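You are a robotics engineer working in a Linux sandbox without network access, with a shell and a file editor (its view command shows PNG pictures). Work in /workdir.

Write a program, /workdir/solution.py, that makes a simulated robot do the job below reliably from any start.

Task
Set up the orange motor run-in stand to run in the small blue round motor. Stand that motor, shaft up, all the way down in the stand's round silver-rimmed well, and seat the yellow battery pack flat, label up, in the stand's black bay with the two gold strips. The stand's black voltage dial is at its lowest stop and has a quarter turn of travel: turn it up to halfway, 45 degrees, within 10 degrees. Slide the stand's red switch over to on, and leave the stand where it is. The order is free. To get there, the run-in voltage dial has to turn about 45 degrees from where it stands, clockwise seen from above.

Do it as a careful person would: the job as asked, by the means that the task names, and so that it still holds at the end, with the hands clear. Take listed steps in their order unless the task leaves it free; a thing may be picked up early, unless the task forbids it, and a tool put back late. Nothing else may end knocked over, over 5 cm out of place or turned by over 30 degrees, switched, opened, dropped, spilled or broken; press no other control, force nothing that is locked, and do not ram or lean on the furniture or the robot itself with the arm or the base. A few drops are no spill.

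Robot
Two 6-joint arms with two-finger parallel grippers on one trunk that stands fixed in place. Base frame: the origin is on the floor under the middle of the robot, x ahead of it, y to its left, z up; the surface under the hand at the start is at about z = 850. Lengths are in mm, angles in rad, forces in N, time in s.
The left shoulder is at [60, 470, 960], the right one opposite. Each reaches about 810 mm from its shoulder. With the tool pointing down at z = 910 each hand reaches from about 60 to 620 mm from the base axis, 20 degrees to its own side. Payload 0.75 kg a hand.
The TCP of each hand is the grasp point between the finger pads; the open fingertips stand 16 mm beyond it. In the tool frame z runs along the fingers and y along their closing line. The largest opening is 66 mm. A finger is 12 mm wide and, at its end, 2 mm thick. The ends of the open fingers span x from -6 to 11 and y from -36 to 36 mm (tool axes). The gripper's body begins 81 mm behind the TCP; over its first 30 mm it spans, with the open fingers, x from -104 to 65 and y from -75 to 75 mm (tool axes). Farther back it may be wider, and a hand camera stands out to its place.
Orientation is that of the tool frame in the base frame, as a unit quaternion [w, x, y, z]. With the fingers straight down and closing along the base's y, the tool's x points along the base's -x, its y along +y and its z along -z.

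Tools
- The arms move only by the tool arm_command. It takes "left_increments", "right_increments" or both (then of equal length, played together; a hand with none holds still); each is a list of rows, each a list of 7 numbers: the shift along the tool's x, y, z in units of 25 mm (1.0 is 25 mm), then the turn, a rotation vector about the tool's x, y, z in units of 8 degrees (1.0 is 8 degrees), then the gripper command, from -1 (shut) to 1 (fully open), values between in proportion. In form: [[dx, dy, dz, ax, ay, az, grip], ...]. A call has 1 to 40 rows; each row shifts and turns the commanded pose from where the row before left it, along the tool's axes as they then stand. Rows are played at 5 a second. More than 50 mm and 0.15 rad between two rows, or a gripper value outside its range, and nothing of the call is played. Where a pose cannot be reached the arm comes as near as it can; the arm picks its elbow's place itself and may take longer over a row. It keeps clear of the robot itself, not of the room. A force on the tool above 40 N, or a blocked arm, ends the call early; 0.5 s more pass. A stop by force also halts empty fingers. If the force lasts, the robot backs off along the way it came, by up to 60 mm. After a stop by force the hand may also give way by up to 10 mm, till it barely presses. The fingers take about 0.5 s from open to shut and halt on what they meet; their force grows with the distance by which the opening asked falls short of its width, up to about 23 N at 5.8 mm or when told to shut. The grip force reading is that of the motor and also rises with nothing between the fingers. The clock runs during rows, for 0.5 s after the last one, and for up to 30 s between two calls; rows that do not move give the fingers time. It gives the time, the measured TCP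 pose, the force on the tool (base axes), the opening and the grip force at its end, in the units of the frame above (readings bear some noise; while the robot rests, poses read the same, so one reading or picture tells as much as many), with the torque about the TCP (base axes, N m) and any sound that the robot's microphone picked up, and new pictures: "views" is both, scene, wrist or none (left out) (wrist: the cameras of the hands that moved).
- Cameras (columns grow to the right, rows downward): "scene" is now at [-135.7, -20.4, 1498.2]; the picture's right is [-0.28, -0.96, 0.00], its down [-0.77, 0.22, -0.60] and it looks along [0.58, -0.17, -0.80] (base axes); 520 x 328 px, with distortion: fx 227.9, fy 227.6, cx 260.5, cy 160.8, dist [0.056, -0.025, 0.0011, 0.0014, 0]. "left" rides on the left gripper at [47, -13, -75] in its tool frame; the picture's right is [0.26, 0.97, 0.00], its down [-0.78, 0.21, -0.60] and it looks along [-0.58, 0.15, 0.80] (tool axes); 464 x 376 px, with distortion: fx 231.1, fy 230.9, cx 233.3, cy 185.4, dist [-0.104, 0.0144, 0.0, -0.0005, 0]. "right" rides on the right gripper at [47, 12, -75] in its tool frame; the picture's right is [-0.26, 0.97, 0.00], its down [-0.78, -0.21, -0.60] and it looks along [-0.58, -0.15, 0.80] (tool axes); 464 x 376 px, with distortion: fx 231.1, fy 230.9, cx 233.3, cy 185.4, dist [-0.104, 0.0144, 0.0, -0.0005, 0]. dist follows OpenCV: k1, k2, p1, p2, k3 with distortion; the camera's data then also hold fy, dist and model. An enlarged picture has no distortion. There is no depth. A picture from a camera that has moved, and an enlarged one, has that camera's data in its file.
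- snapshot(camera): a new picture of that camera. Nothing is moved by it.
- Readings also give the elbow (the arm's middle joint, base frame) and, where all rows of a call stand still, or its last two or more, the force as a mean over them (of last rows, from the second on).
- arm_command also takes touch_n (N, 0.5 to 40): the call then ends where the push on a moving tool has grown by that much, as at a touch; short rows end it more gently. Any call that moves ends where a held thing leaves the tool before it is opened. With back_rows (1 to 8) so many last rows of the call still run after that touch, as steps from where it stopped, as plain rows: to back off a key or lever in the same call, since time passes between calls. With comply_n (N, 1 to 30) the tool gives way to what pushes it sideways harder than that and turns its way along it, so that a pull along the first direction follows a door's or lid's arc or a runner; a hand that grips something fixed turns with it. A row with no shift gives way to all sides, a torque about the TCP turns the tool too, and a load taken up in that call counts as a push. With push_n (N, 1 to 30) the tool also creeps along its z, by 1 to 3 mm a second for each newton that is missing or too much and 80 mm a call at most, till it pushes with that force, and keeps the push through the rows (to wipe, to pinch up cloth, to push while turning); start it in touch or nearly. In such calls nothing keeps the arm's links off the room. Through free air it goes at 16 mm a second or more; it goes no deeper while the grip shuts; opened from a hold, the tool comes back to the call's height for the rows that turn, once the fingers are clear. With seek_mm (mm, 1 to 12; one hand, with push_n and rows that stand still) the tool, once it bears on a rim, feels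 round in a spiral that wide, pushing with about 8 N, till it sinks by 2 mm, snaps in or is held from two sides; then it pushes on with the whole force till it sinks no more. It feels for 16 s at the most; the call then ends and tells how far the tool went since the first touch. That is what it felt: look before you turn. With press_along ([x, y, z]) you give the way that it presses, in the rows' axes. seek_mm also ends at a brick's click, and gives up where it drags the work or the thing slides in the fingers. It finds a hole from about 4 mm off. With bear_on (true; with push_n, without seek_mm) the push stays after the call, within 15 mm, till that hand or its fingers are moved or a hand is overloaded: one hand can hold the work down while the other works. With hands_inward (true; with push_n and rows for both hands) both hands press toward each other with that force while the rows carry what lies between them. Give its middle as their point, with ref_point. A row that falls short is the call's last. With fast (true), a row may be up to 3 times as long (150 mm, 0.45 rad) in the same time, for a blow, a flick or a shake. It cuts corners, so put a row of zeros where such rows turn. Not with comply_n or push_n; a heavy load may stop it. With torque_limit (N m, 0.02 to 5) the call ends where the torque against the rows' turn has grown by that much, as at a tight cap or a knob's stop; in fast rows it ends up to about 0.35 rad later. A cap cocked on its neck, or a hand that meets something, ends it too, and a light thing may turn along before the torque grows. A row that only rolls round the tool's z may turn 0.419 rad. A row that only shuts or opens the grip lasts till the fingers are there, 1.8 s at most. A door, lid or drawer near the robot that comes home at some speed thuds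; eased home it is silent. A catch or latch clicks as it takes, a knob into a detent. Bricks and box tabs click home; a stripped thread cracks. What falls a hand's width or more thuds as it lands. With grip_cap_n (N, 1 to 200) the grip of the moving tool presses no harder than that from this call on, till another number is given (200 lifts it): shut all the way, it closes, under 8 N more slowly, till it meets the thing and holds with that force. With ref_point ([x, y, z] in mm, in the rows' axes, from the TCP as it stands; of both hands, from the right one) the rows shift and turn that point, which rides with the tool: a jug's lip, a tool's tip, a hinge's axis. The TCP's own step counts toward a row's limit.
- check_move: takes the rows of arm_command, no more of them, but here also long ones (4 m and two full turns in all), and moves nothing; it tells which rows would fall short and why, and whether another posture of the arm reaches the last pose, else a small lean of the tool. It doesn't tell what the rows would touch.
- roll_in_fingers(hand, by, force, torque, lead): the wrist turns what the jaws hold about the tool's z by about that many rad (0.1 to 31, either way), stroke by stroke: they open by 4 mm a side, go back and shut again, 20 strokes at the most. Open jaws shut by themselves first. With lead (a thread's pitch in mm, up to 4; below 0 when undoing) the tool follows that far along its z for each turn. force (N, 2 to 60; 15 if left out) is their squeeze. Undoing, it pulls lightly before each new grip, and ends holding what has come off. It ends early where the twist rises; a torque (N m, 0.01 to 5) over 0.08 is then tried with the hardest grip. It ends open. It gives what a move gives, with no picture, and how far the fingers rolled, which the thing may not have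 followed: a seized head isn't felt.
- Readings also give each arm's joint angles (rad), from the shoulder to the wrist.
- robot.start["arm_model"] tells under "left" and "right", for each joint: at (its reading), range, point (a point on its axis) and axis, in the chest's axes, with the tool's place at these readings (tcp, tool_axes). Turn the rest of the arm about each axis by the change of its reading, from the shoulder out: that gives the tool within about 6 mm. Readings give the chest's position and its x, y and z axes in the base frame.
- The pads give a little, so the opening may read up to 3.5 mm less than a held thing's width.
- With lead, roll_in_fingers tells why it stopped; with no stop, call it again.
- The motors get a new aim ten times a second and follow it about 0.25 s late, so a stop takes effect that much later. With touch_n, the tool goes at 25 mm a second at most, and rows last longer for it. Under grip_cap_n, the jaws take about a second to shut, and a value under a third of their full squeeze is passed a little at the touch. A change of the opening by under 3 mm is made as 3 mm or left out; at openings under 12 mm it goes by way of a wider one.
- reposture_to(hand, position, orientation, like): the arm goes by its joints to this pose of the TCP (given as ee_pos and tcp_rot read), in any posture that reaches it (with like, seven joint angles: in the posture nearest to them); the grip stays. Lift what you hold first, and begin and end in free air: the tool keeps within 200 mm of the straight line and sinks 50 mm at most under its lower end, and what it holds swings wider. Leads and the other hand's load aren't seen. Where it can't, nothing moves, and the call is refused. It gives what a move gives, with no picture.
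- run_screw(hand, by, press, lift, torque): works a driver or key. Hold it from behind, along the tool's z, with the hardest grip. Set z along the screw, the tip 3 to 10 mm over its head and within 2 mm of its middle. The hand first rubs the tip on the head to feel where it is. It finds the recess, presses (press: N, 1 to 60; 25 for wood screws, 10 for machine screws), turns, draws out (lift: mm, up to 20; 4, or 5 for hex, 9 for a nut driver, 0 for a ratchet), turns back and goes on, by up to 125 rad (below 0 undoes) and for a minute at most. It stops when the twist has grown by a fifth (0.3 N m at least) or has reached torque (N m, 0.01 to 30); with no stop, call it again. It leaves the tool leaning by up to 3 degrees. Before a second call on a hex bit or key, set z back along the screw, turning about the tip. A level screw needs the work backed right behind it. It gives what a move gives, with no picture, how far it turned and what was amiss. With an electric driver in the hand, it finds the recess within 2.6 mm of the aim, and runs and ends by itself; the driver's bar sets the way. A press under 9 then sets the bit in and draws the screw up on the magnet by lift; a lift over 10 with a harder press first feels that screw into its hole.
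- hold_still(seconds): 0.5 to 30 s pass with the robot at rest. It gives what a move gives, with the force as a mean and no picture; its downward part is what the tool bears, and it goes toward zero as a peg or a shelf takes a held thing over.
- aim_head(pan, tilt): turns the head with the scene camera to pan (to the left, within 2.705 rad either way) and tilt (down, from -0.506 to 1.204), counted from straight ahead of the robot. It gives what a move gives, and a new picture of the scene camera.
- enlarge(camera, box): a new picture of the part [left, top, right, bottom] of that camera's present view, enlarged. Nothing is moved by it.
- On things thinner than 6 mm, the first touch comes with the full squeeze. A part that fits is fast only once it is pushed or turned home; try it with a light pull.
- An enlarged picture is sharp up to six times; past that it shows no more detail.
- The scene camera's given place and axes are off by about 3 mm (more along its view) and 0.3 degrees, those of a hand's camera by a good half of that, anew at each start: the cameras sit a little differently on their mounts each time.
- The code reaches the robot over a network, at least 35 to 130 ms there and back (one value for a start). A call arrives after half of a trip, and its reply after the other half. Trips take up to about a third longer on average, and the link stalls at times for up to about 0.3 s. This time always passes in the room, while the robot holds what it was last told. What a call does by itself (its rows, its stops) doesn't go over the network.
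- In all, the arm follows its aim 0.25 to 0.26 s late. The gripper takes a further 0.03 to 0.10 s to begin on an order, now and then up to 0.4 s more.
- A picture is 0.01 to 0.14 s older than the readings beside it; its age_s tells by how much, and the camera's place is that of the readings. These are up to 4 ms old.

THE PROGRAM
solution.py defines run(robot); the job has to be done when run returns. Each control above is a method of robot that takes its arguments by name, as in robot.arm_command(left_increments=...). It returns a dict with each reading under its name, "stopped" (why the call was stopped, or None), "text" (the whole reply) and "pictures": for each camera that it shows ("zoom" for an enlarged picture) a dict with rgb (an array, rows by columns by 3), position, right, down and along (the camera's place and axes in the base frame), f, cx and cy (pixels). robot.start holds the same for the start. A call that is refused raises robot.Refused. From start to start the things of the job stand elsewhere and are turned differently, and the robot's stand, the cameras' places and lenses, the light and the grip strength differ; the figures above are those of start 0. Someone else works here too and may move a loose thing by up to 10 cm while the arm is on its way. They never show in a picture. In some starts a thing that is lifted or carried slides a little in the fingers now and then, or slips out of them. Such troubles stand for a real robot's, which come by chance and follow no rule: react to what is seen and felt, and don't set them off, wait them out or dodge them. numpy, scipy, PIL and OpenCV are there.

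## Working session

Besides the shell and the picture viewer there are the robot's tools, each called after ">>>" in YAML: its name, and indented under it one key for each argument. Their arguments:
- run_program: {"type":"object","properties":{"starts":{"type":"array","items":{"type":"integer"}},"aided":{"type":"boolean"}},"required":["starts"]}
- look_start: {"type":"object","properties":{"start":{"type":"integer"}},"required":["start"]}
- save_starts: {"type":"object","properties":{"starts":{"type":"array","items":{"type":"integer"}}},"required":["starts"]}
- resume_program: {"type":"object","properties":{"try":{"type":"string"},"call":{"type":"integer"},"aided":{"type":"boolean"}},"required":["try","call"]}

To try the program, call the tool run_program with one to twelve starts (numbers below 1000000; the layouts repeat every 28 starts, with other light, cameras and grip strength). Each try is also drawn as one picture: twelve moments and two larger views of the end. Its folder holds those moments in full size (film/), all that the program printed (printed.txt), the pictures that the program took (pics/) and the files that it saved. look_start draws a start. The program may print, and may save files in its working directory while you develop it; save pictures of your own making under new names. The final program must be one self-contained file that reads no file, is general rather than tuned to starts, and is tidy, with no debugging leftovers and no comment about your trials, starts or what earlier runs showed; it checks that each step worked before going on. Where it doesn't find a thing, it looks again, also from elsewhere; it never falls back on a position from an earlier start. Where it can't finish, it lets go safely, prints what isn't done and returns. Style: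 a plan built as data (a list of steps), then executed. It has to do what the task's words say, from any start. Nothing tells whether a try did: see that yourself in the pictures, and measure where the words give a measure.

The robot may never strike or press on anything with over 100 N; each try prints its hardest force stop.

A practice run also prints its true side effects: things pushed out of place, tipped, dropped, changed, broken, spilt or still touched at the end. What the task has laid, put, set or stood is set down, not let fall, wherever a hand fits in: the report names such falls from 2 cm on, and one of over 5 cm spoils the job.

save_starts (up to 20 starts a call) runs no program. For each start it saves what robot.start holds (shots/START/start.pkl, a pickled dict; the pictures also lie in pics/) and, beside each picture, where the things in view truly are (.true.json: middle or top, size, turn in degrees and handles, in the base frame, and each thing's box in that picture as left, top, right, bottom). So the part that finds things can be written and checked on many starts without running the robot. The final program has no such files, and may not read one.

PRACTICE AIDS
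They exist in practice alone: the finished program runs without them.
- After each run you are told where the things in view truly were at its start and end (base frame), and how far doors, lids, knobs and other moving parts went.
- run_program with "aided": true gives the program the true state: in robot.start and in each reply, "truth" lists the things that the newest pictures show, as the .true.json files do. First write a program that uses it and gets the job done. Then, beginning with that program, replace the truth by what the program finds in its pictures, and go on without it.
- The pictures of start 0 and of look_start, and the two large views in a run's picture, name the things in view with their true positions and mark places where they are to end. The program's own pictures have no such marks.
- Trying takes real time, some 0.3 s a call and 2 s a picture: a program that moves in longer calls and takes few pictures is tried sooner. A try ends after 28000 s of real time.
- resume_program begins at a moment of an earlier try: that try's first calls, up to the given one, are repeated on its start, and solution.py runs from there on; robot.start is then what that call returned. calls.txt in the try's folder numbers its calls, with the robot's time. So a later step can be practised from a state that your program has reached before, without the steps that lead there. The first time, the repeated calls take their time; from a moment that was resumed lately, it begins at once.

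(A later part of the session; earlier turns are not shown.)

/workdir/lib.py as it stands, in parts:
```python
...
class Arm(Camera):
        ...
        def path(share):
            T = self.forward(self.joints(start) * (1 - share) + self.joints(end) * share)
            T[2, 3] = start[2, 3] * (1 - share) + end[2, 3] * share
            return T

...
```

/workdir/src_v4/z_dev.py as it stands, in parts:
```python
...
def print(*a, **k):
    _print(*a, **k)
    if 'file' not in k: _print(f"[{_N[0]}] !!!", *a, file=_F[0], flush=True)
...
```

>>> run_program:
  starts: [120,121,122,123,124,125,126,127]

```text
start 120: the program ran to its end; ended at 135 s after 159 calls; force stops 0; side effects: none; picture: runs/022_start120/film.png
truly, at the start (base frame, mm): brushed motor middle [319.0, -182.0, 866.0], turned -73.0 degrees; run-in stand motor well top [420.0, -98.0, 876.0], turned -90.0 degrees; battery pack middle [398.0, 83.0, 858.0], turned -80.0 degrees; run-in stand pack bay top [414.0, 0.0, 878.0], turned -90.0 degrees; run-in voltage dial middle [374.0, -54.0, 884.0], turned to 0.0 degrees (shut 0.0, open 90.0); motor run-in stand middle [400.0, -50.0, 871.0], turned -90.0 degrees; battery pack middle [515.0, -80.0, 858.0], turned -10.0 degrees; brushed motor middle [590.0, 80.0, 866.0], turned -90.0 degrees; battery pack middle [580.0, -50.0, 858.0], turned -82.0 degrees; battery pack middle [520.0, -350.0, 858.0], turned -20.0 degrees; charger mode dial middle [620.0, -220.0, 894.0], turned to 0.0 degrees (shut 0.0, open 90.0); charger start key middle [622.0, -258.0, 888.0], slid to -0.0 (shut 0.0, open 2.0); cross wrench middle [615.0, 221.0, 854.0], turned -104.0 degrees; pack charger middle [640.0, -210.0, 873.0], turned -90.0 degrees
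truly, at the end (base frame, mm): brushed motor middle [421.0, -99.0, 892.0], turned -85.0 degrees; run-in stand motor well top [421.0, -100.0, 876.0], turned -89.0 degrees; battery pack middle [412.0, -4.0, 886.0], turned -89.0 degrees; run-in stand pack bay top [413.0, -2.0, 878.0], turned -89.0 degrees; run-in voltage dial middle [374.0, -57.0, 884.0], turned to 47.6 degrees (shut 0.0, open 90.0); run-in stand switch middle [371.0, -14.0, 880.0], slid to 8.0 (shut 0.0, open 8.0); battery pack middle [520.0, -350.0, 858.0], turned -20.0 degrees; ribbed front wheel middle [540.0, 400.0, 877.0], turned 0.0 degrees; front suspension arm middle [538.0, 437.0, 875.0], turned to -0.1 degrees (shut -2.0, open 11.0); front suspension arm middle [536.0, 514.0, 875.0], turned to -0.1 degrees (shut -2.0, open 11.0); motor shaft middle [421.0, -99.0, 913.0], turned to 29736.1 degrees (shut 0.0, open 360.0); ribbed front wheel middle [538.0, 548.0, 877.0], turned -3.0 degrees
truly, parts that move: run-in voltage dial turns from 0 (shut) to 90 (open) degrees: 0 at the start, 0 to 47.6 on the way, 47.6 at the end; charger mode dial turns from 0 (shut) to 90 (open) degrees: 0 at the start, 0 to 0 on the way, 0 at the end; charger start key slides from 0 (shut) to 2 (open) mm: -0 at the start, -0 to -0 on the way, -0 at the end; front suspension arm turns from -2 (shut) to 11 (open) degrees: -0.1 at the start, -0.1 to -0.1 on the way, -0.1 at the end; front suspension arm turns from -2 (shut) to 11 (open) degrees: -0.1 at the start, -0.1 to -0.1 on the way, -0.1 at the end; run-in stand switch slides from 0 (shut) to 8 (open) mm: 0 at the start, 0 to 8 on the way, 8 at the end; motor shaft turns from 0 (shut) to 360 (open) degrees: -0 at the start, -0 to 29736.1 on the way, 29736.1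 at the end; tie rod slides from -7 (shut) to 7 (open) mm: -0 at the start, -0 to -0 on the way, -0 at the end
Done: the battery pack lies in the bay.
Done: the motor stands in the well.
Done: the dial is at halfway.
Done: the switch is on.

start 121: the program ran to its end; ended at 162 s after 160 calls; force stops 0; side effects: none; picture: runs/022_start121/film.png
truly, at the start (base frame, mm): brushed motor middle [437.0, -321.0, 866.0], turned 178.0 degrees; run-in stand motor well top [420.0, -98.0, 876.0], turned -90.0 degrees; battery pack middle [304.0, 151.0, 858.0], turned 75.0 degrees; run-in stand pack bay top [414.0, 0.0, 878.0], turned -90.0 degrees; run-in voltage dial middle [374.0, -54.0, 884.0], turned to 0.0 degrees (shut 0.0, open 90.0); run-in stand switch middle [372.0, -3.0, 880.0], slid to 0.0 (shut 0.0, open 8.0); motor run-in stand middle [400.0, -50.0, 871.0], turned -90.0 degrees; battery pack middle [515.0, -80.0, 858.0], turned -10.0 degrees; battery pack middle [520.0, -350.0, 858.0], turned -20.0 degrees; charger mode dial middle [620.0, -220.0, 894.0], turned to 0.0 degrees (shut 0.0, open 90.0); battery pack middle [580.0, -50.0, 858.0], turned -82.0 degrees; charger start key middle [622.0, -258.0, 888.0], slid to -0.0 (shut 0.0, open 2.0); brushed motor middle [590.0, 80.0, 866.0], turned -90.0 degrees; pack charger middle [640.0, -210.0, 873.0], turned -90.0 degrees; cross wrench middle [615.0, 221.0, 854.0], turned -104.0 degrees
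truly, at the end (base frame, mm): brushed motor middle [419.0, -99.0, 892.0], turned -89.0 degrees; run-in stand motor well top [419.0, -99.0, 876.0], turned -89.0 degrees; battery pack middle [411.0, -2.0, 886.0], turned -89.0 degrees; run-in stand pack bay top [412.0, -1.0, 878.0], turned -89.0 degrees; run-in voltage dial middle [372.0, -55.0, 884.0], turned to 45.6 degrees (shut 0.0, open 90.0); run-in stand switch middle [369.0, -12.0, 880.0], slid to 8.0 (shut 0.0, open 8.0); ribbed front wheel middle [540.0, 400.0, 877.0], turned 0.0 degrees; battery pack middle [520.0, -350.0, 858.0], turned -20.0 degrees; front suspension arm middle [538.0, 437.0, 875.0], turned to -0.1 degrees (shut -2.0, open 11.0); front suspension arm middle [536.0, 514.0, 875.0], turned to -0.1 degrees (shut -2.0, open 11.0); motor shaft middle [419.0, -99.0, 913.0], turned to 30088.7 degrees (shut 0.0, open 360.0); ribbed front wheel middle [538.0, 548.0, 877.0], turned -3.0 degrees
truly, parts that move: run-in voltage dial turns from 0 (shut) to 90 (open) degrees: 0 at the start, 0 to 45.6 on the way, 45.6 at the end; run-in stand switch slides from 0 (shut) to 8 (open) mm: 0 at the start, 0 to 8 on the way, 8 at the end; charger mode dial turns from 0 (shut) to 90 (open) degrees: 0 at the start, 0 to 0 on the way, 0 at the end; charger start key slides from 0 (shut) to 2 (open) mm: -0 at the start, -0 to -0 on the way, -0 at the end; front suspension arm turns from -2 (shut) to 11 (open) degrees: -0.1 at the start, -0.1 to -0.1 on the way, -0.1 at the end; front suspension arm turns from -2 (shut) to 11 (open) degrees: -0.1 at the start, -0.1 to -0.1 on the way, -0.1 at the end; tie rod slides from -7 (shut) to 7 (open) mm: -0 at the start, -0 to -0 on the way, -0 at the end; steering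 knuckle turns from -25 (shut) to 25 (open) degrees: -0 at the start, -0 to -0 on the way, -0 at the end
Done: the battery pack lies in the bay.
Done: the motor stands in the well.
Done: the dial is at halfway.
Done: the switch is on.

start 122: the program ran to its end; ended at 137 s after 156 calls; force stops 0; side effects: none; picture: runs/022_start122/film.png
truly, at the start (base frame, mm): brushed motor middle [300.0, -177.0, 866.0], turned -13.0 degrees; run-in stand motor well top [420.0, -98.0, 876.0], turned -90.0 degrees; battery pack middle [417.0, 191.0, 858.0], turned -180.0 degrees; run-in stand pack bay top [414.0, 0.0, 878.0], turned -90.0 degrees; run-in voltage dial middle [374.0, -54.0, 884.0], turned to 0.0 degrees (shut 0.0, open 90.0); motor run-in stand middle [400.0, -50.0, 871.0], turned -90.0 degrees; battery pack middle [515.0, -80.0, 858.0], turned -10.0 degrees; battery pack middle [580.0, -50.0, 858.0], turned -82.0 degrees; brushed motor middle [590.0, 80.0, 866.0], turned -90.0 degrees; charger mode dial middle [620.0, -220.0, 894.0], turned to 0.0 degrees (shut 0.0, open 90.0); battery pack middle [520.0, -350.0, 858.0], turned -20.0 degrees; charger start key middle [622.0, -258.0, 888.0], slid to -0.0 (shut 0.0, open 2.0); cross wrench middle [615.0, 221.0, 854.0], turned -104.0 degrees
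truly, at the end (base frame, mm): brushed motor middle [420.0, -99.0, 892.0], turned -90.0 degrees; run-in stand motor well top [420.0, -98.0, 876.0], turned -90.0 degrees; battery pack middle [414.0, -2.0, 886.0], turned -90.0 degrees; run-in stand pack bay top [414.0, 0.0, 878.0], turned -90.0 degrees; run-in voltage dial middle [374.0, -54.0, 884.0], turned to 43.6 degrees (shut 0.0, open 90.0); run-in stand switch middle [372.0, -11.0, 880.0], slid to 8.0 (shut 0.0, open 8.0); battery pack middle [520.0, -350.0, 858.0], turned -20.0 degrees; ribbed front wheel middle [540.0, 400.0, 877.0], turned 0.0 degrees; front suspension arm middle [538.0, 437.0, 875.0], turned to -0.1 degrees (shut -2.0, open 11.0); front suspension arm middle [536.0, 514.0, 875.0], turned to -0.1 degrees (shut -2.0, open 11.0); motor shaft middle [420.0, -99.0, 913.0], turned to 27107.7 degrees (shut 0.0, open 360.0); ribbed front wheel middle [538.0, 548.0, 877.0], turned -3.0 degrees
truly, parts that move: run-in voltage dial turns from 0 (shut) to 90 (open) degrees: 0 at the start, 0 to 43.6 on the way, 43.6 at the end; charger mode dial turns from 0 (shut) to 90 (open) degrees: 0 at the start, 0 to 0 on the way, 0 at the end; charger start key slides from 0 (shut) to 2 (open) mm: -0 at the start, -0 to -0 on the way, -0 at the end; front suspension arm turns from -2 (shut) to 11 (open) degrees: -0.1 at the start, -0.1 to -0.1 on the way, -0.1 at the end; front suspension arm turns from -2 (shut) to 11 (open) degrees: -0.1 at the start, -0.1 to -0.1 on the way, -0.1 at the end; run-in stand switch slides from 0 (shut) to 8 (open) mm: 0 at the start, 0 to 8 on the way, 8 at the end; motor shaft turns from 0 (shut) to 360 (open) degrees: -0 at the start, -0 to 27107.7 on the way, 27107.7 at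 the end; tie rod slides from -7 (shut) to 7 (open) mm: -0 at the start, -0 to -0 on the way, -0 at the end
Done: the battery pack lies in the bay.
Done: the motor stands in the well.
Done: the dial is at halfway.
Done: the switch is on.

start 123: the program ran to its end; ended at 165 s after 182 calls; force stops 0; side effects: none; picture: runs/022_start123/film.png
truly, at the start (base frame, mm): brushed motor middle [309.0, -148.0, 866.0], turned 158.0 degrees; run-in stand motor well top [420.0, -98.0, 876.0], turned -90.0 degrees; battery pack middle [271.0, 206.0, 858.0], turned 127.0 degrees; run-in stand pack bay top [414.0, 0.0, 878.0], turned -90.0 degrees; run-in voltage dial middle [374.0, -54.0, 884.0], turned to 0.0 degrees (shut 0.0, open 90.0); motor run-in stand middle [400.0, -50.0, 871.0], turned -90.0 degrees; battery pack middle [515.0, -80.0, 858.0], turned -10.0 degrees; battery pack middle [580.0, -50.0, 858.0], turned -82.0 degrees; brushed motor middle [590.0, 80.0, 866.0], turned -90.0 degrees; charger mode dial middle [620.0, -220.0, 894.0], turned to 0.0 degrees (shut 0.0, open 90.0); battery pack middle [520.0, -350.0, 858.0], turned -20.0 degrees; cross wrench middle [615.0, 221.0, 854.0], turned -104.0 degrees; charger start key middle [622.0, -258.0, 888.0], slid to -0.0 (shut 0.0, open 2.0)
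truly, at the end (base frame, mm): brushed motor middle [419.0, -98.0, 892.0], turned 91.0 degrees; run-in stand motor well top [420.0, -98.0, 876.0], turned -90.0 degrees; battery pack middle [413.0, -1.0, 886.0], turned -91.0 degrees; run-in stand pack bay top [414.0, 0.0, 878.0], turned -90.0 degrees; run-in voltage dial middle [374.0, -54.0, 884.0], turned to 47.0 degrees (shut 0.0, open 90.0); run-in stand switch middle [372.0, -11.0, 880.0], slid to 8.0 (shut 0.0, open 8.0); battery pack middle [520.0, -350.0, 858.0], turned -20.0 degrees; ribbed front wheel middle [540.0, 400.0, 877.0], turned 0.0 degrees; front suspension arm middle [538.0, 437.0, 875.0], turned to -0.1 degrees (shut -2.0, open 11.0); front suspension arm middle [536.0, 514.0, 875.0], turned to -0.1 degrees (shut -2.0, open 11.0); motor shaft middle [419.0, -98.0, 913.0], turned to -28262.7 degrees (shut 0.0, open 360.0); ribbed front wheel middle [538.0, 548.0, 877.0], turned -3.0 degrees
truly, parts that move: run-in voltage dial turns from 0 (shut) to 90 (open) degrees: 0 at the start, 0 to 47 on the way, 47 at the end; charger mode dial turns from 0 (shut) to 90 (open) degrees: 0 at the start, 0 to 0 on the way, 0 at the end; charger start key slides from 0 (shut) to 2 (open) mm: -0 at the start, -0 to -0 on the way, -0 at the end; front suspension arm turns from -2 (shut) to 11 (open) degrees: -0.1 at the start, -0.1 to -0.1 on the way, -0.1 at the end; front suspension arm turns from -2 (shut) to 11 (open) degrees: -0.1 at the start, -0.1 to -0.1 on the way, -0.1 at the end; run-in stand switch slides from 0 (shut) to 8 (open) mm: 0 at the start, 0 to 8 on the way, 8 at the end; motor shaft turns from 0 (shut) to 360 (open) degrees: 0 at the start, -28262.7 to 0 on the way, -28262.7 at the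 end; tie rod slides from -7 (shut) to 7 (open) mm: -0 at the start, -0 to -0 on the way, -0 at the end
Done: the battery pack lies in the bay.
Done: the motor stands in the well.
Done: the dial is at halfway.
Done: the switch is on.

start 124: the program ran to its end; ended at 163 s after 193 calls; force stops 0; side effects: none; picture: runs/022_start124/film.png
truly, at the start (base frame, mm): brushed motor middle [336.0, -296.0, 866.0], turned -161.0 degrees; run-in stand motor well top [420.0, -98.0, 876.0], turned -90.0 degrees; battery pack middle [308.0, 145.0, 858.0], turned -139.0 degrees; run-in stand pack bay top [414.0, 0.0, 878.0], turned -90.0 degrees; run-in voltage dial middle [374.0, -54.0, 884.0], turned to 0.0 degrees (shut 0.0, open 90.0); run-in stand switch middle [371.0, -3.0, 880.0], slid to 0.0 (shut 0.0, open 8.0); motor run-in stand middle [400.0, -50.0, 871.0], turned -90.0 degrees; battery pack middle [515.0, -80.0, 858.0], turned -10.0 degrees; brushed motor middle [590.0, 80.0, 866.0], turned -90.0 degrees; battery pack middle [580.0, -50.0, 858.0], turned -82.0 degrees; battery pack middle [520.0, -350.0, 858.0], turned -20.0 degrees; cross wrench middle [615.0, 221.0, 854.0], turned -104.0 degrees; charger mode dial middle [620.0, -220.0, 894.0], turned to 0.0 degrees (shut 0.0, open 90.0)
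truly, at the end (base frame, mm): brushed motor middle [420.0, -97.0, 892.0], turned -90.0 degrees; run-in stand motor well top [420.0, -98.0, 876.0], turned -90.0 degrees; battery pack middle [413.0, 0.0, 886.0], turned -92.0 degrees; run-in stand pack bay top [414.0, 0.0, 878.0], turned -90.0 degrees; run-in voltage dial middle [374.0, -54.0, 884.0], turned to 46.2 degrees (shut 0.0, open 90.0); run-in stand switch middle [371.0, -11.0, 880.0], slid to 8.0 (shut 0.0, open 8.0); battery pack middle [520.0, -350.0, 858.0], turned -20.0 degrees; ribbed front wheel middle [540.0, 400.0, 877.0], turned 0.0 degrees; front suspension arm middle [538.0, 437.0, 875.0], turned to -0.1 degrees (shut -2.0, open 11.0); front suspension arm middle [536.0, 514.0, 875.0], turned to -0.1 degrees (shut -2.0, open 11.0); motor shaft middle [420.0, -97.0, 913.0], turned to 30978.1 degrees (shut 0.0, open 360.0); ribbed front wheel middle [538.0, 548.0, 877.0], turned -3.0 degrees
truly, parts that move: run-in voltage dial turns from 0 (shut) to 90 (open) degrees: 0 at the start, 0 to 46.2 on the way, 46.2 at the end; run-in stand switch slides from 0 (shut) to 8 (open) mm: 0 at the start, 0 to 8 on the way, 8 at the end; charger mode dial turns from 0 (shut) to 90 (open) degrees: 0 at the start, 0 to 0 on the way, 0 at the end; front suspension arm turns from -2 (shut) to 11 (open) degrees: -0.1 at the start, -0.1 to -0.1 on the way, -0.1 at the end; front suspension arm turns from -2 (shut) to 11 (open) degrees: -0.1 at the start, -0.1 to -0.1 on the way, -0.1 at the end; tie rod slides from -7 (shut) to 7 (open) mm: -0 at the start, -0 to -0 on the way, -0 at the end; steering knuckle turns from -25 (shut) to 25 (open) degrees: -0 at the start, -0 to -0 on the way, -0 at the end; drag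 link slides from -6 (shut) to 6 (open) mm: -0 at the start, -0 to -0 on the way, -0 at the end
Done: the battery pack lies in the bay.
Done: the motor stands in the well.
Done: the dial is at halfway.
Done: the switch is on.

start 125: the program ran to its end; ended at 152 s after 164 calls; force stops 0; side effects: none; picture: runs/022_start125/film.png
truly, at the start (base frame, mm): brushed motor middle [352.0, -293.0, 866.0], turned 80.0 degrees; run-in stand motor well top [470.0, -48.0, 876.0], turned -90.0 degrees; battery pack middle [479.0, 169.0, 858.0], turned -149.0 degrees; run-in stand pack bay top [464.0, 50.0, 878.0], turned -90.0 degrees; run-in voltage dial middle [424.0, -4.0, 884.0], turned to 0.0 degrees (shut 0.0, open 90.0); run-in stand switch middle [422.0, 47.0, 880.0], slid to 0.0 (shut 0.0, open 8.0); motor run-in stand middle [450.0, 0.0, 871.0], turned -90.0 degrees; battery pack middle [565.0, -30.0, 858.0], turned -10.0 degrees; brushed motor middle [640.0, 130.0, 866.0], turned -90.0 degrees; battery pack middle [570.0, -300.0, 858.0], turned -20.0 degrees; battery pack middle [630.0, 0.0, 858.0], turned -82.0 degrees
truly, at the end (base frame, mm): brushed motor middle [470.0, -50.0, 892.0], turned 90.0 degrees; run-in stand motor well top [470.0, -49.0, 876.0], turned -90.0 degrees; battery pack middle [463.0, 50.0, 886.0], turned -89.0 degrees; run-in stand pack bay top [464.0, 49.0, 878.0], turned -90.0 degrees; run-in voltage dial middle [424.0, -5.0, 884.0], turned to 43.8 degrees (shut 0.0, open 90.0); run-in stand switch middle [421.0, 38.0, 880.0], slid to 8.0 (shut 0.0, open 8.0); ribbed front wheel middle [590.0, 450.0, 877.0], turned 0.0 degrees; front suspension arm middle [588.0, 487.0, 875.0], turned to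 -0.1 degrees (shut -2.0, open 11.0); battery pack middle [570.0, -300.0, 858.0], turned -20.0 degrees
truly, parts that move: run-in voltage dial turns from 0 (shut) to 90 (open) degrees: 0 at the start, 0 to 43.8 on the way, 43.8 at the end; run-in stand switch slides from 0 (shut) to 8 (open) mm: 0 at the start, 0 to 8 on the way, 8 at the end; front suspension arm turns from -2 (shut) to 11 (open) degrees: -0.1 at the start, -0.1 to -0.1 on the way, -0.1 at the end; tie rod slides from -7 (shut) to 7 (open) mm: -0 at the start, -0 to -0 on the way, -0 at the end; front suspension arm turns from -2 (shut) to 11 (open) degrees: -0.1 at the start, -0.1 to -0.1 on the way, -0.1 at the end; front suspension arm turns from -2 (shut) to 11 (open) degrees: -0.1 at the start, -0.1 to -0.1 on the way, -0.1 at the end; battery strap turns from 0 (shut) to 115 (open) degrees: -0 at the start, -0 to -0 on the way, -0 at the end; rear suspension arm turns from -2 (shut) to 11 (open) degrees: -0 at the start, -0 to -0 on the way, -0 at the end
Done: the battery pack lies in the bay.
Done: the motor stands in the well.
Done: the dial is at halfway.
Done: the switch is on.

start 126: the program ran to its end; ended at 211 s after 197 calls; force stops 0; side effects: none; picture: runs/022_start126/film.png
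truly, at the start (base frame, mm): brushed motor middle [276.0, -136.0, 866.0], turned 176.0 degrees; run-in stand motor well top [470.0, -48.0, 876.0], turned -90.0 degrees; battery pack middle [354.0, 55.0, 858.0], turned 35.0 degrees; run-in stand pack bay top [464.0, 50.0, 878.0], turned -90.0 degrees; run-in voltage dial middle [424.0, -4.0, 884.0], turned to 0.0 degrees (shut 0.0, open 90.0); run-in stand switch middle [422.0, 47.0, 880.0], slid to 0.0 (shut 0.0, open 8.0); motor run-in stand middle [450.0, 0.0, 871.0], turned -90.0 degrees; battery pack middle [565.0, -30.0, 858.0], turned -10.0 degrees; battery pack middle [570.0, -300.0, 858.0], turned -20.0 degrees; brushed motor middle [640.0, 130.0, 866.0], turned -90.0 degrees; battery pack middle [630.0, 0.0, 858.0], turned -82.0 degrees
truly, at the end (base frame, mm): brushed motor middle [471.0, -49.0, 892.0], turned 90.0 degrees; run-in stand motor well top [470.0, -48.0, 876.0], turned -90.0 degrees; battery pack middle [464.0, 51.0, 886.0], turned -92.0 degrees; run-in stand pack bay top [464.0, 50.0, 878.0], turned -90.0 degrees; run-in voltage dial middle [424.0, -4.0, 884.0], turned to 44.8 degrees (shut 0.0, open 90.0); run-in stand switch middle [422.0, 39.0, 880.0], slid to 8.0 (shut 0.0, open 8.0); battery pack middle [570.0, -300.0, 858.0], turned -20.0 degrees; ribbed front wheel middle [590.0, 450.0, 877.0], turned 0.0 degrees; front suspension arm middle [588.0, 487.0, 875.0], turned to -0.1 degrees (shut -2.0, open 11.0)
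truly, parts that move: run-in voltage dial turns from 0 (shut) to 90 (open) degrees: 0 at the start, 0 to 44.8 on the way, 44.8 at the end; run-in stand switch slides from 0 (shut) to 8 (open) mm: 0 at the start, 0 to 8 on the way, 8 at the end; front suspension arm turns from -2 (shut) to 11 (open) degrees: -0.1 at the start, -0.1 to -0.1 on the way, -0.1 at the end; tie rod slides from -7 (shut) to 7 (open) mm: -0 at the start, -0 to -0 on the way, -0 at the end; charger mode dial turns from 0 (shut) to 90 (open) degrees: 0 at the start, 0 to 0 on the way, 0 at the end; charger start key slides from 0 (shut) to 2 (open) mm: -0 at the start, -0 to -0 on the way, -0 at the end; top drawer unit drawer slides from 0 (shut) to 335 (open) mm: 0 at the start, 0 to 0 on the way, 0 at the end; motor shaft turns from 0 (shut) to 360 (open) degrees: 0 at the start, 0 to 0 on the way, 0 at the end
Done: the battery pack lies in the bay.
Done: the motor stands in the well.
Done: the dial is at halfway.
Done: the switch is on.

start 127: the program ran to its end; ended at 142 s after 161 calls; force stops 0; side effects: none; picture: runs/022_start127/film.png
truly, at the start (base frame, mm): brushed motor middle [258.0, -262.0, 866.0], turned -69.0 degrees; run-in stand motor well top [420.0, -98.0, 876.0], turned -90.0 degrees; battery pack middle [263.0, 34.0, 858.0], turned -40.0 degrees; run-in stand pack bay top [414.0, 0.0, 878.0], turned -90.0 degrees; run-in voltage dial middle [374.0, -54.0, 884.0], turned to 0.0 degrees (shut 0.0, open 90.0); run-in stand switch middle [372.0, -3.0, 880.0], slid to 0.0 (shut 0.0, open 8.0); motor run-in stand middle [400.0, -50.0, 871.0], turned -90.0 degrees; battery pack middle [520.0, -350.0, 858.0], turned -20.0 degrees;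 battery pack middle [515.0, -80.0, 858.0], turned -10.0 degrees; charger mode dial middle [620.0, -220.0, 894.0], turned to 0.0 degrees (shut 0.0, open 90.0); charger start key middle [622.0, -258.0, 888.0], slid to -0.0 (shut 0.0, open 2.0); brushed motor middle [590.0, 80.0, 866.0], turned -90.0 degrees; pack charger middle [640.0, -210.0, 873.0], turned -90.0 degrees; battery pack middle [580.0, -50.0, 858.0], turned -82.0 degrees; pack charger cord middle [651.0, -394.0, 857.0]; pack charger plug middle [640.0, -500.0, 918.0], turned 180.0 degrees
truly, at the end (base frame, mm): brushed motor middle [421.0, -100.0, 892.0], turned -89.0 degrees; run-in stand motor well top [421.0, -99.0, 876.0], turned -89.0 degrees; battery pack middle [413.0, -1.0, 886.0], turned -91.0 degrees; run-in stand pack bay top [413.0, -1.0, 878.0], turned -89.0 degrees; run-in voltage dial middle [374.0, -56.0, 884.0], turned to 43.4 degrees (shut 0.0, open 90.0); run-in stand switch middle [371.0, -13.0, 880.0], slid to 8.0 (shut 0.0, open 8.0); ribbed front wheel middle [540.0, 400.0, 877.0], turned 0.0 degrees; front suspension arm middle [538.0, 437.0, 875.0], turned to -0.1 degrees (shut -2.0, open 11.0); battery pack middle [520.0, -350.0, 858.0], turned -20.0 degrees; front suspension arm middle [536.0, 514.0, 875.0], turned to -0.1 degrees (shut -2.0, open 11.0); motor shaft middle [421.0, -100.0, 913.0], turned to 30199.8 degrees (shut 0.0, open 360.0); ribbed front wheel middle [538.0, 548.0, 877.0], turned -3.0 degrees
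truly, parts that move: run-in voltage dial turns from 0 (shut) to 90 (open) degrees: 0 at the start, 0 to 43.4 on the way, 43.4 at the end; run-in stand switch slides from 0 (shut) to 8 (open) mm: 0 at the start, 0 to 8 on the way, 8 at the end; charger mode dial turns from 0 (shut) to 90 (open) degrees: 0 at the start, 0 to 0 on the way, 0 at the end; charger start key slides from 0 (shut) to 2 (open) mm: -0 at the start, -0 to -0 on the way, -0 at the end; front suspension arm turns from -2 (shut) to 11 (open) degrees: -0.1 at the start, -0.1 to -0.1 on the way, -0.1 at the end; front suspension arm turns from -2 (shut) to 11 (open) degrees: -0.1 at the start, -0.1 to -0.1 on the way, -0.1 at the end; front suspension arm turns from -2 (shut) to 11 (open) degrees: -0.1 at the start, -0.1 to -0.1 on the way, -0.1 at the end; tie rod slides from -7 (shut) to 7 (open) mm: -0 at the start, -0 to -0 on the way, -0 at the end
Done: the battery pack lies in the bay.
Done: the motor stands in the well.
Done: the dial is at halfway.
Done: the switch is on.
```

```bash
cd /workdir && python3 - <<'E'
import cv2,glob,json,numpy as np,os
ims=[]
for d in ['runs/021_start119','runs/022_start125','runs/022_start126','runs/022_start124']:
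    ps=sorted(glob.glob(d+'/pics/*.png'),key=lambda p:int(os.path.basename(p).split('_')[0]))
    w=[p for p in ps if p.endswith(('left.png','right.png'))]
    z=[p for p in ps if p.endswith('zoom.png')]
    a=cv2.resize(cv2.imread(w[-1]),(464,376)); b=cv2.resize(cv2.imread(z[-5]),(596,376))
    print(d,w[-1],z[-5])
    im=np.hstack([a,b]); cv2.putText(im,d[-3:],(5,20),0,0.7,(0,0,255),2); ims.append(im)
cv2.imwrite('v/check126.png',np.vstack(ims))
E
```

```text
runs/021_start119 runs/021_start119/pics/206_left.png runs/021_start119/pics/212_zoom.png
runs/022_start125 runs/022_start125/pics/176_left.png runs/022_start125/pics/182_zoom.png
runs/022_start126 runs/022_start126/pics/215_left.png runs/022_start126/pics/220_zoom.png
runs/022_start124 runs/022_start124/pics/207_right.png runs/022_start124/pics/212_zoom.png
```

View /workdir/v/check126.png

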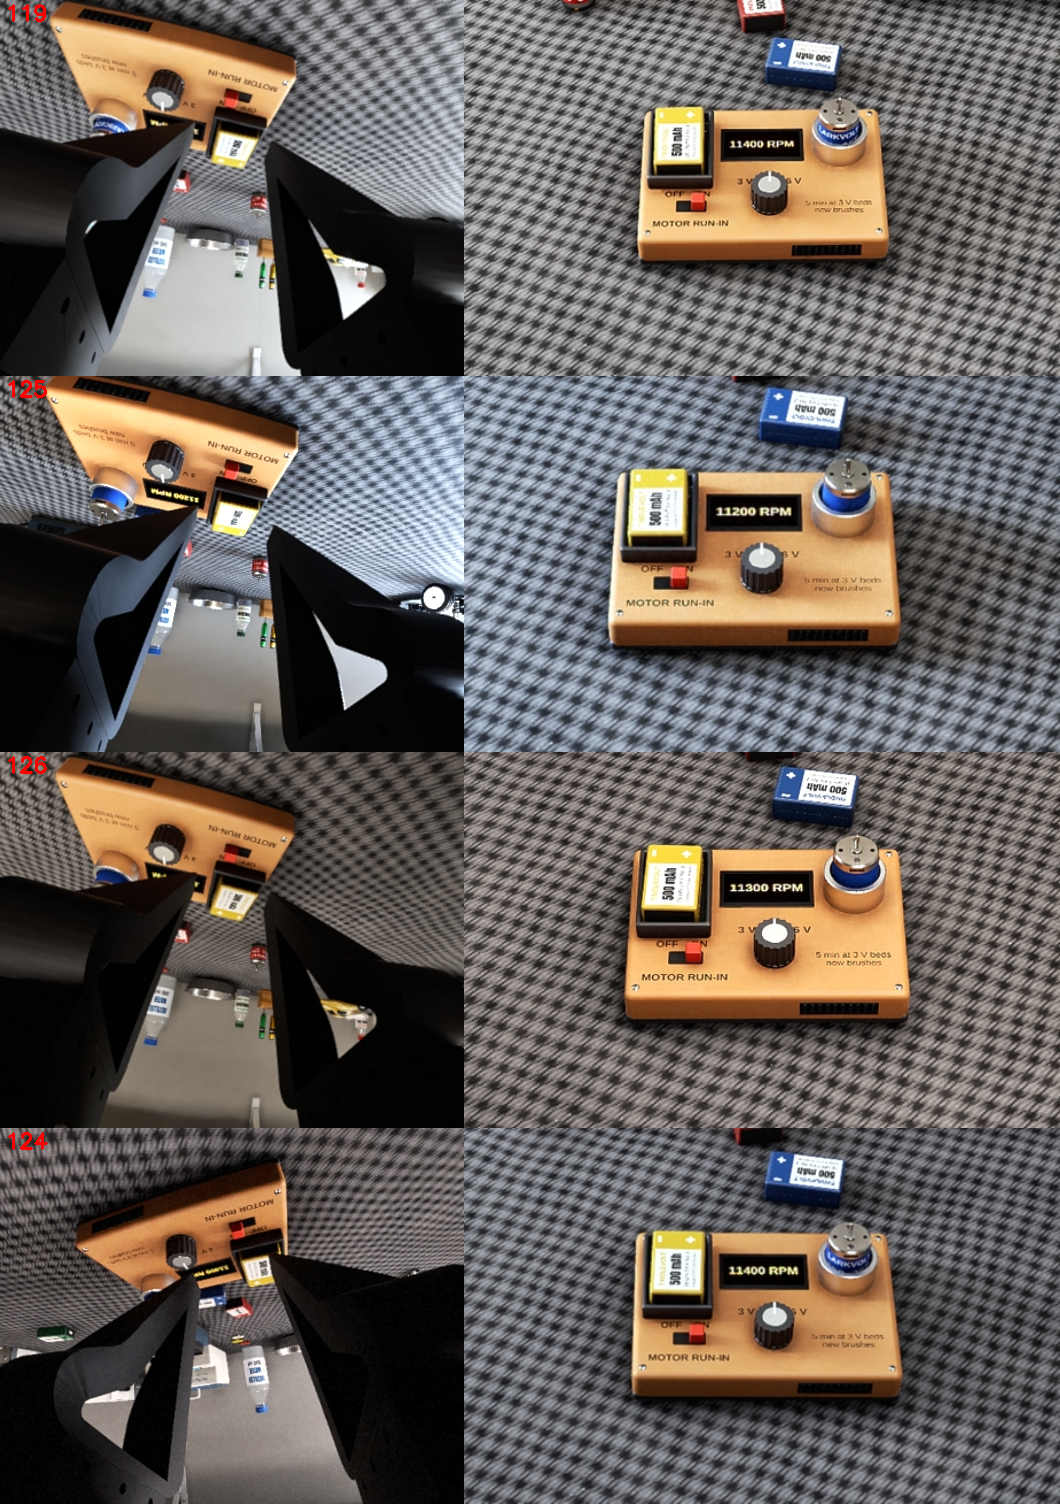

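```bash
cd /workdir && grep -l Trouble runs/02[012]_*/printed.txt; grep -il "left the tool\|thud" runs/02[012]_*/calls.txt; for d in runs/02[012]_*; do cmp -s $d/solution.py solution.py || echo differs $d; done; python3 - <<'E'
import cv2,glob,numpy as np,os
rows=[]
for d,idx in [('runs/020_start103',(1,2,3)),('runs/020_start107',(4,5,6)),('runs/020_start110',(1,2,3))]:
    fs=sorted(glob.glob(d+'/film/*.png'))
    ims=[]
    for i in idx:
        im=cv2.imread(fs[i]); h,w=im.shape[:2]
        im=cv2.resize(im[int(h*.25):int(h*.75),int(w*.25):int(w*.75)],(460,290),interpolation=cv2.INTER_CUBIC)
        cv2.putText(im,d[-3:]+' '+os.path.basename(fs[i]),(5,20),0,0.6,(0,0,255),2); ims.append(im)
    rows.append(np.hstack(ims))
cv2.imwrite('v/moved.png',np.vstack(rows))
E
```

```text
runs/020_start103/printed.txt
runs/020_start107/printed.txt
runs/020_start110/printed.txt
```

View /workdir/v/moved.png

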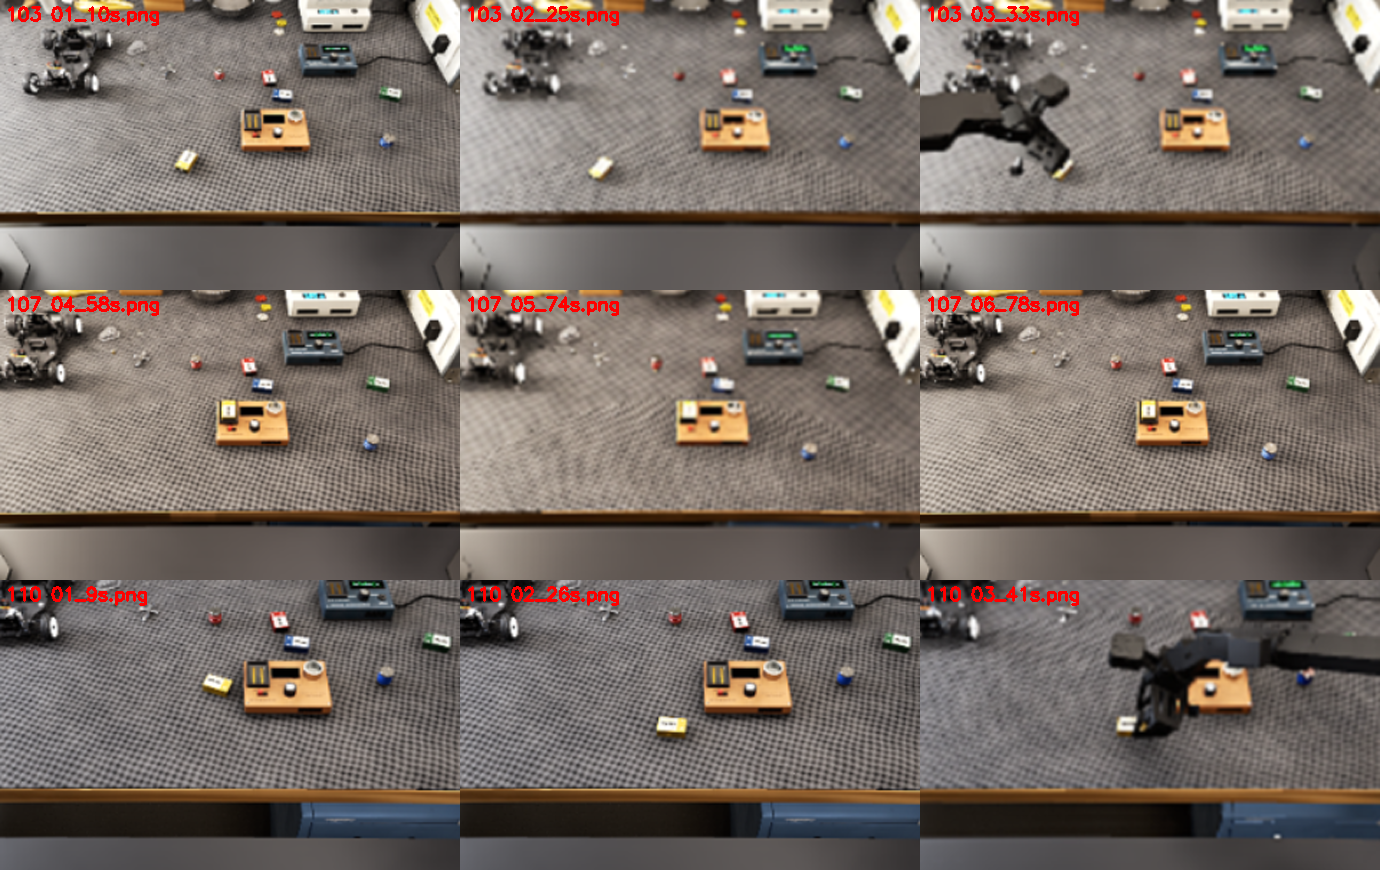

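View /workdir/v/final_ends.png

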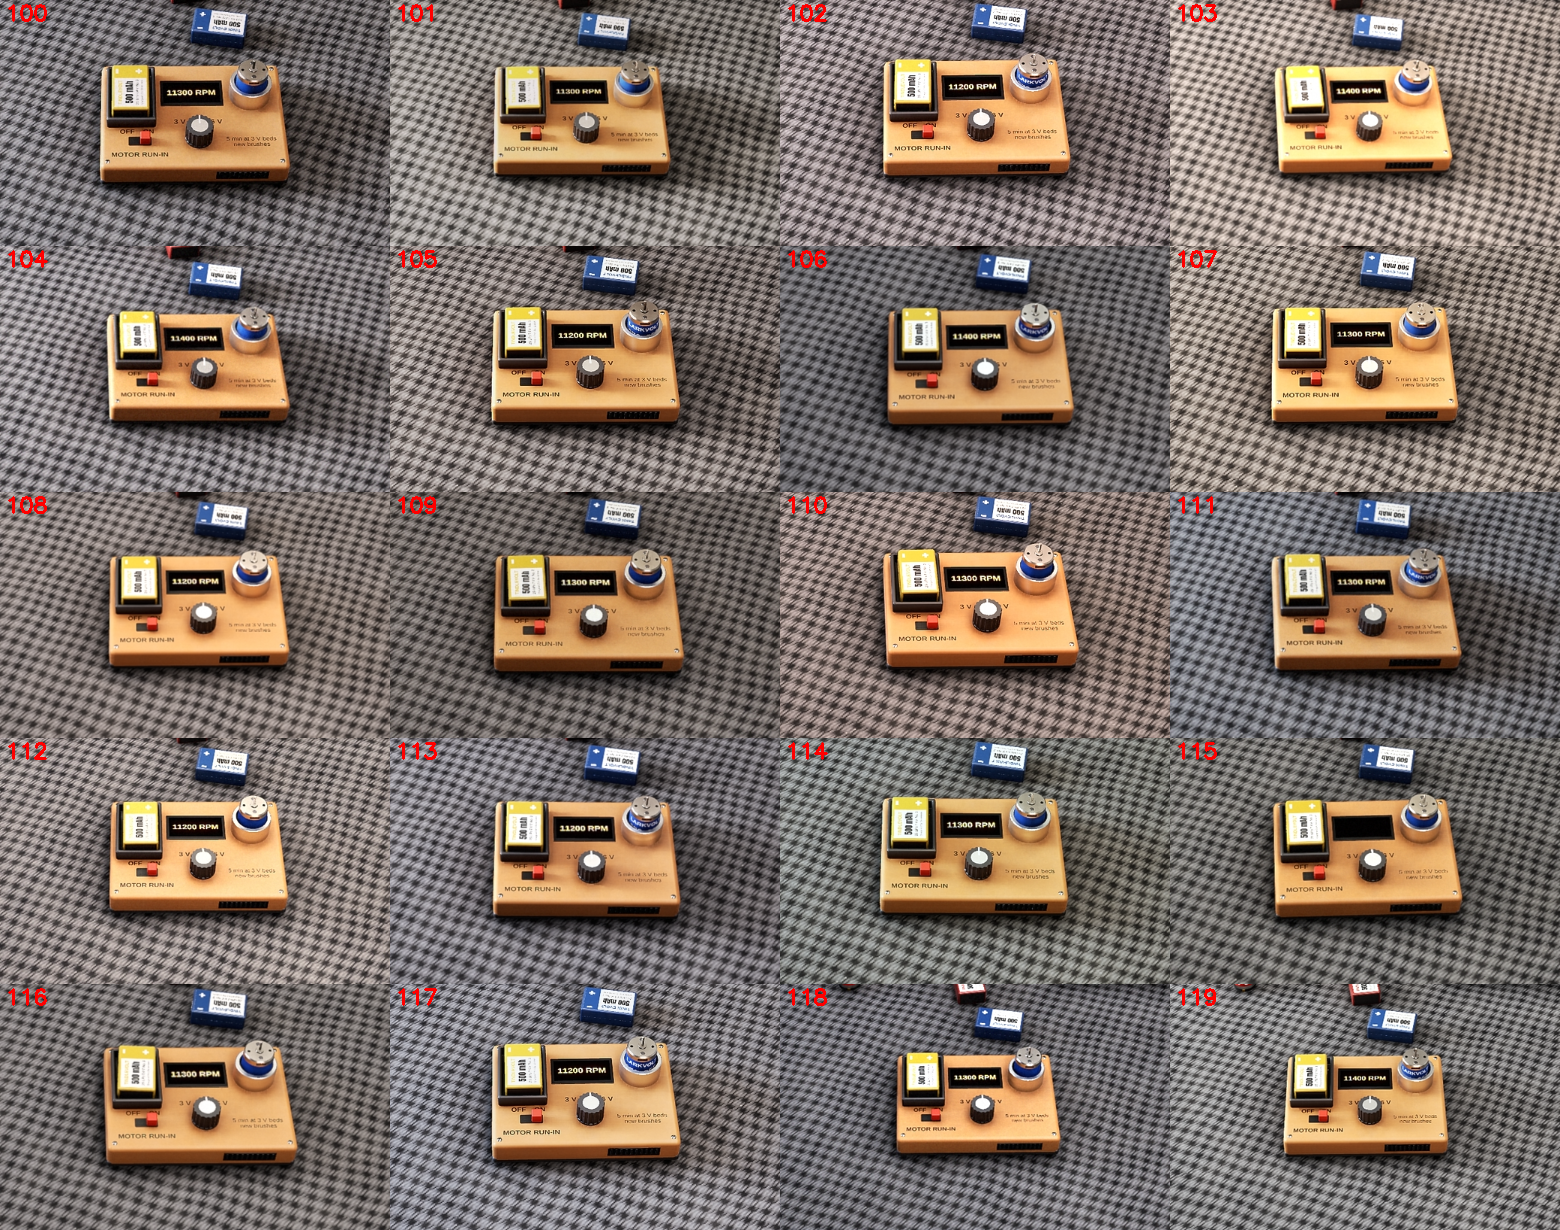

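```bash
cd /workdir && tail -42 runs/021_start115/calls.txt | cut -c1-150; ls runs/021_start115/pics/*.png | tail -40 | xargs -n1 basename | tr '\n' ' '; python3 - <<'E'
import cv2,glob,numpy as np,os
d='runs/021_start115'
ps=sorted(glob.glob(d+'/pics/*.png'),key=lambda p:int(os.path.basename(p).split('_')[0]))
w=[p for p in ps if p.endswith(('left.png','right.png','scene.png'))][-20:]
ims=[]
for p in w:
    im=cv2.resize(cv2.imread(p),(300,243)); cv2.putText(im,os.path.basename(p),(5,235),0,0.6,(0,0,255),2); ims.append(im)
cv2.imwrite('v/s115.png',np.vstack([np.hstack(ims[i:i+5]) for i in range(0,20,5)]))
E
```

```text
158 157.4 s arm_command
159 157.5 s snapshot
160 157.7 s enlarge
161 159.6 s arm_command
162 159.7 s snapshot
163 161.4 s arm_command
164 161.6 s snapshot
165 162.9 s arm_command
166 163.0 s snapshot
167 164.1 s arm_command
168 164.2 s snapshot
169 166.9 s arm_command
170 168.6 s arm_command
171 171.6 s arm_command
172 171.7 s snapshot
173 171.9 s enlarge
174 173.6 s arm_command
175 173.7 s snapshot
176 175.4 s arm_command
177 175.6 s snapshot
178 176.8 s arm_command
179 177.0 s snapshot
180 178.1 s arm_command
181 178.2 s snapshot
182 179.3 s arm_command
183 179.4 s snapshot
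184 180.5 s arm_command
185 180.7 s snapshot
186 183.2 s arm_command
187 184.8 s arm_command
188 187.8 s arm_command
189 187.9 s snapshot
190 188.1 s snapshot
191 188.3 s enlarge
192 189.8 s arm_command
193 194.5 s arm_command
194 195.6 s aim_head
195 195.8 s enlarge
196 196.9 s enlarge
197 197.1 s enlarge
198 197.2 s enlarge
199 197.4 s enlarge
141_zoom.png 143_right.png 145_zoom.png 147_right.png 149_right.png 151_right.png 154_right.png 160_right.png 161_zoom.png 162_right.png 163_zoom.png 165_right.png 166_zoom.png 169_right.png 171_right.png 173_right.png 175_right.png 180_right.png 181_zoom.png 183_right.png 185_right.png 188_right.png 190_right.png 195_right.png 196_zoom.png 198_right.png 200_right.png 202_right.png 204_right.png 206_right.png 208_right.png 213_right.png 214_right.png 215_zoom.png 219_scene.png 220_zoom.png 221_zoom.png 222_zoom.png 223_zoom.png 224_zoom.png 
```

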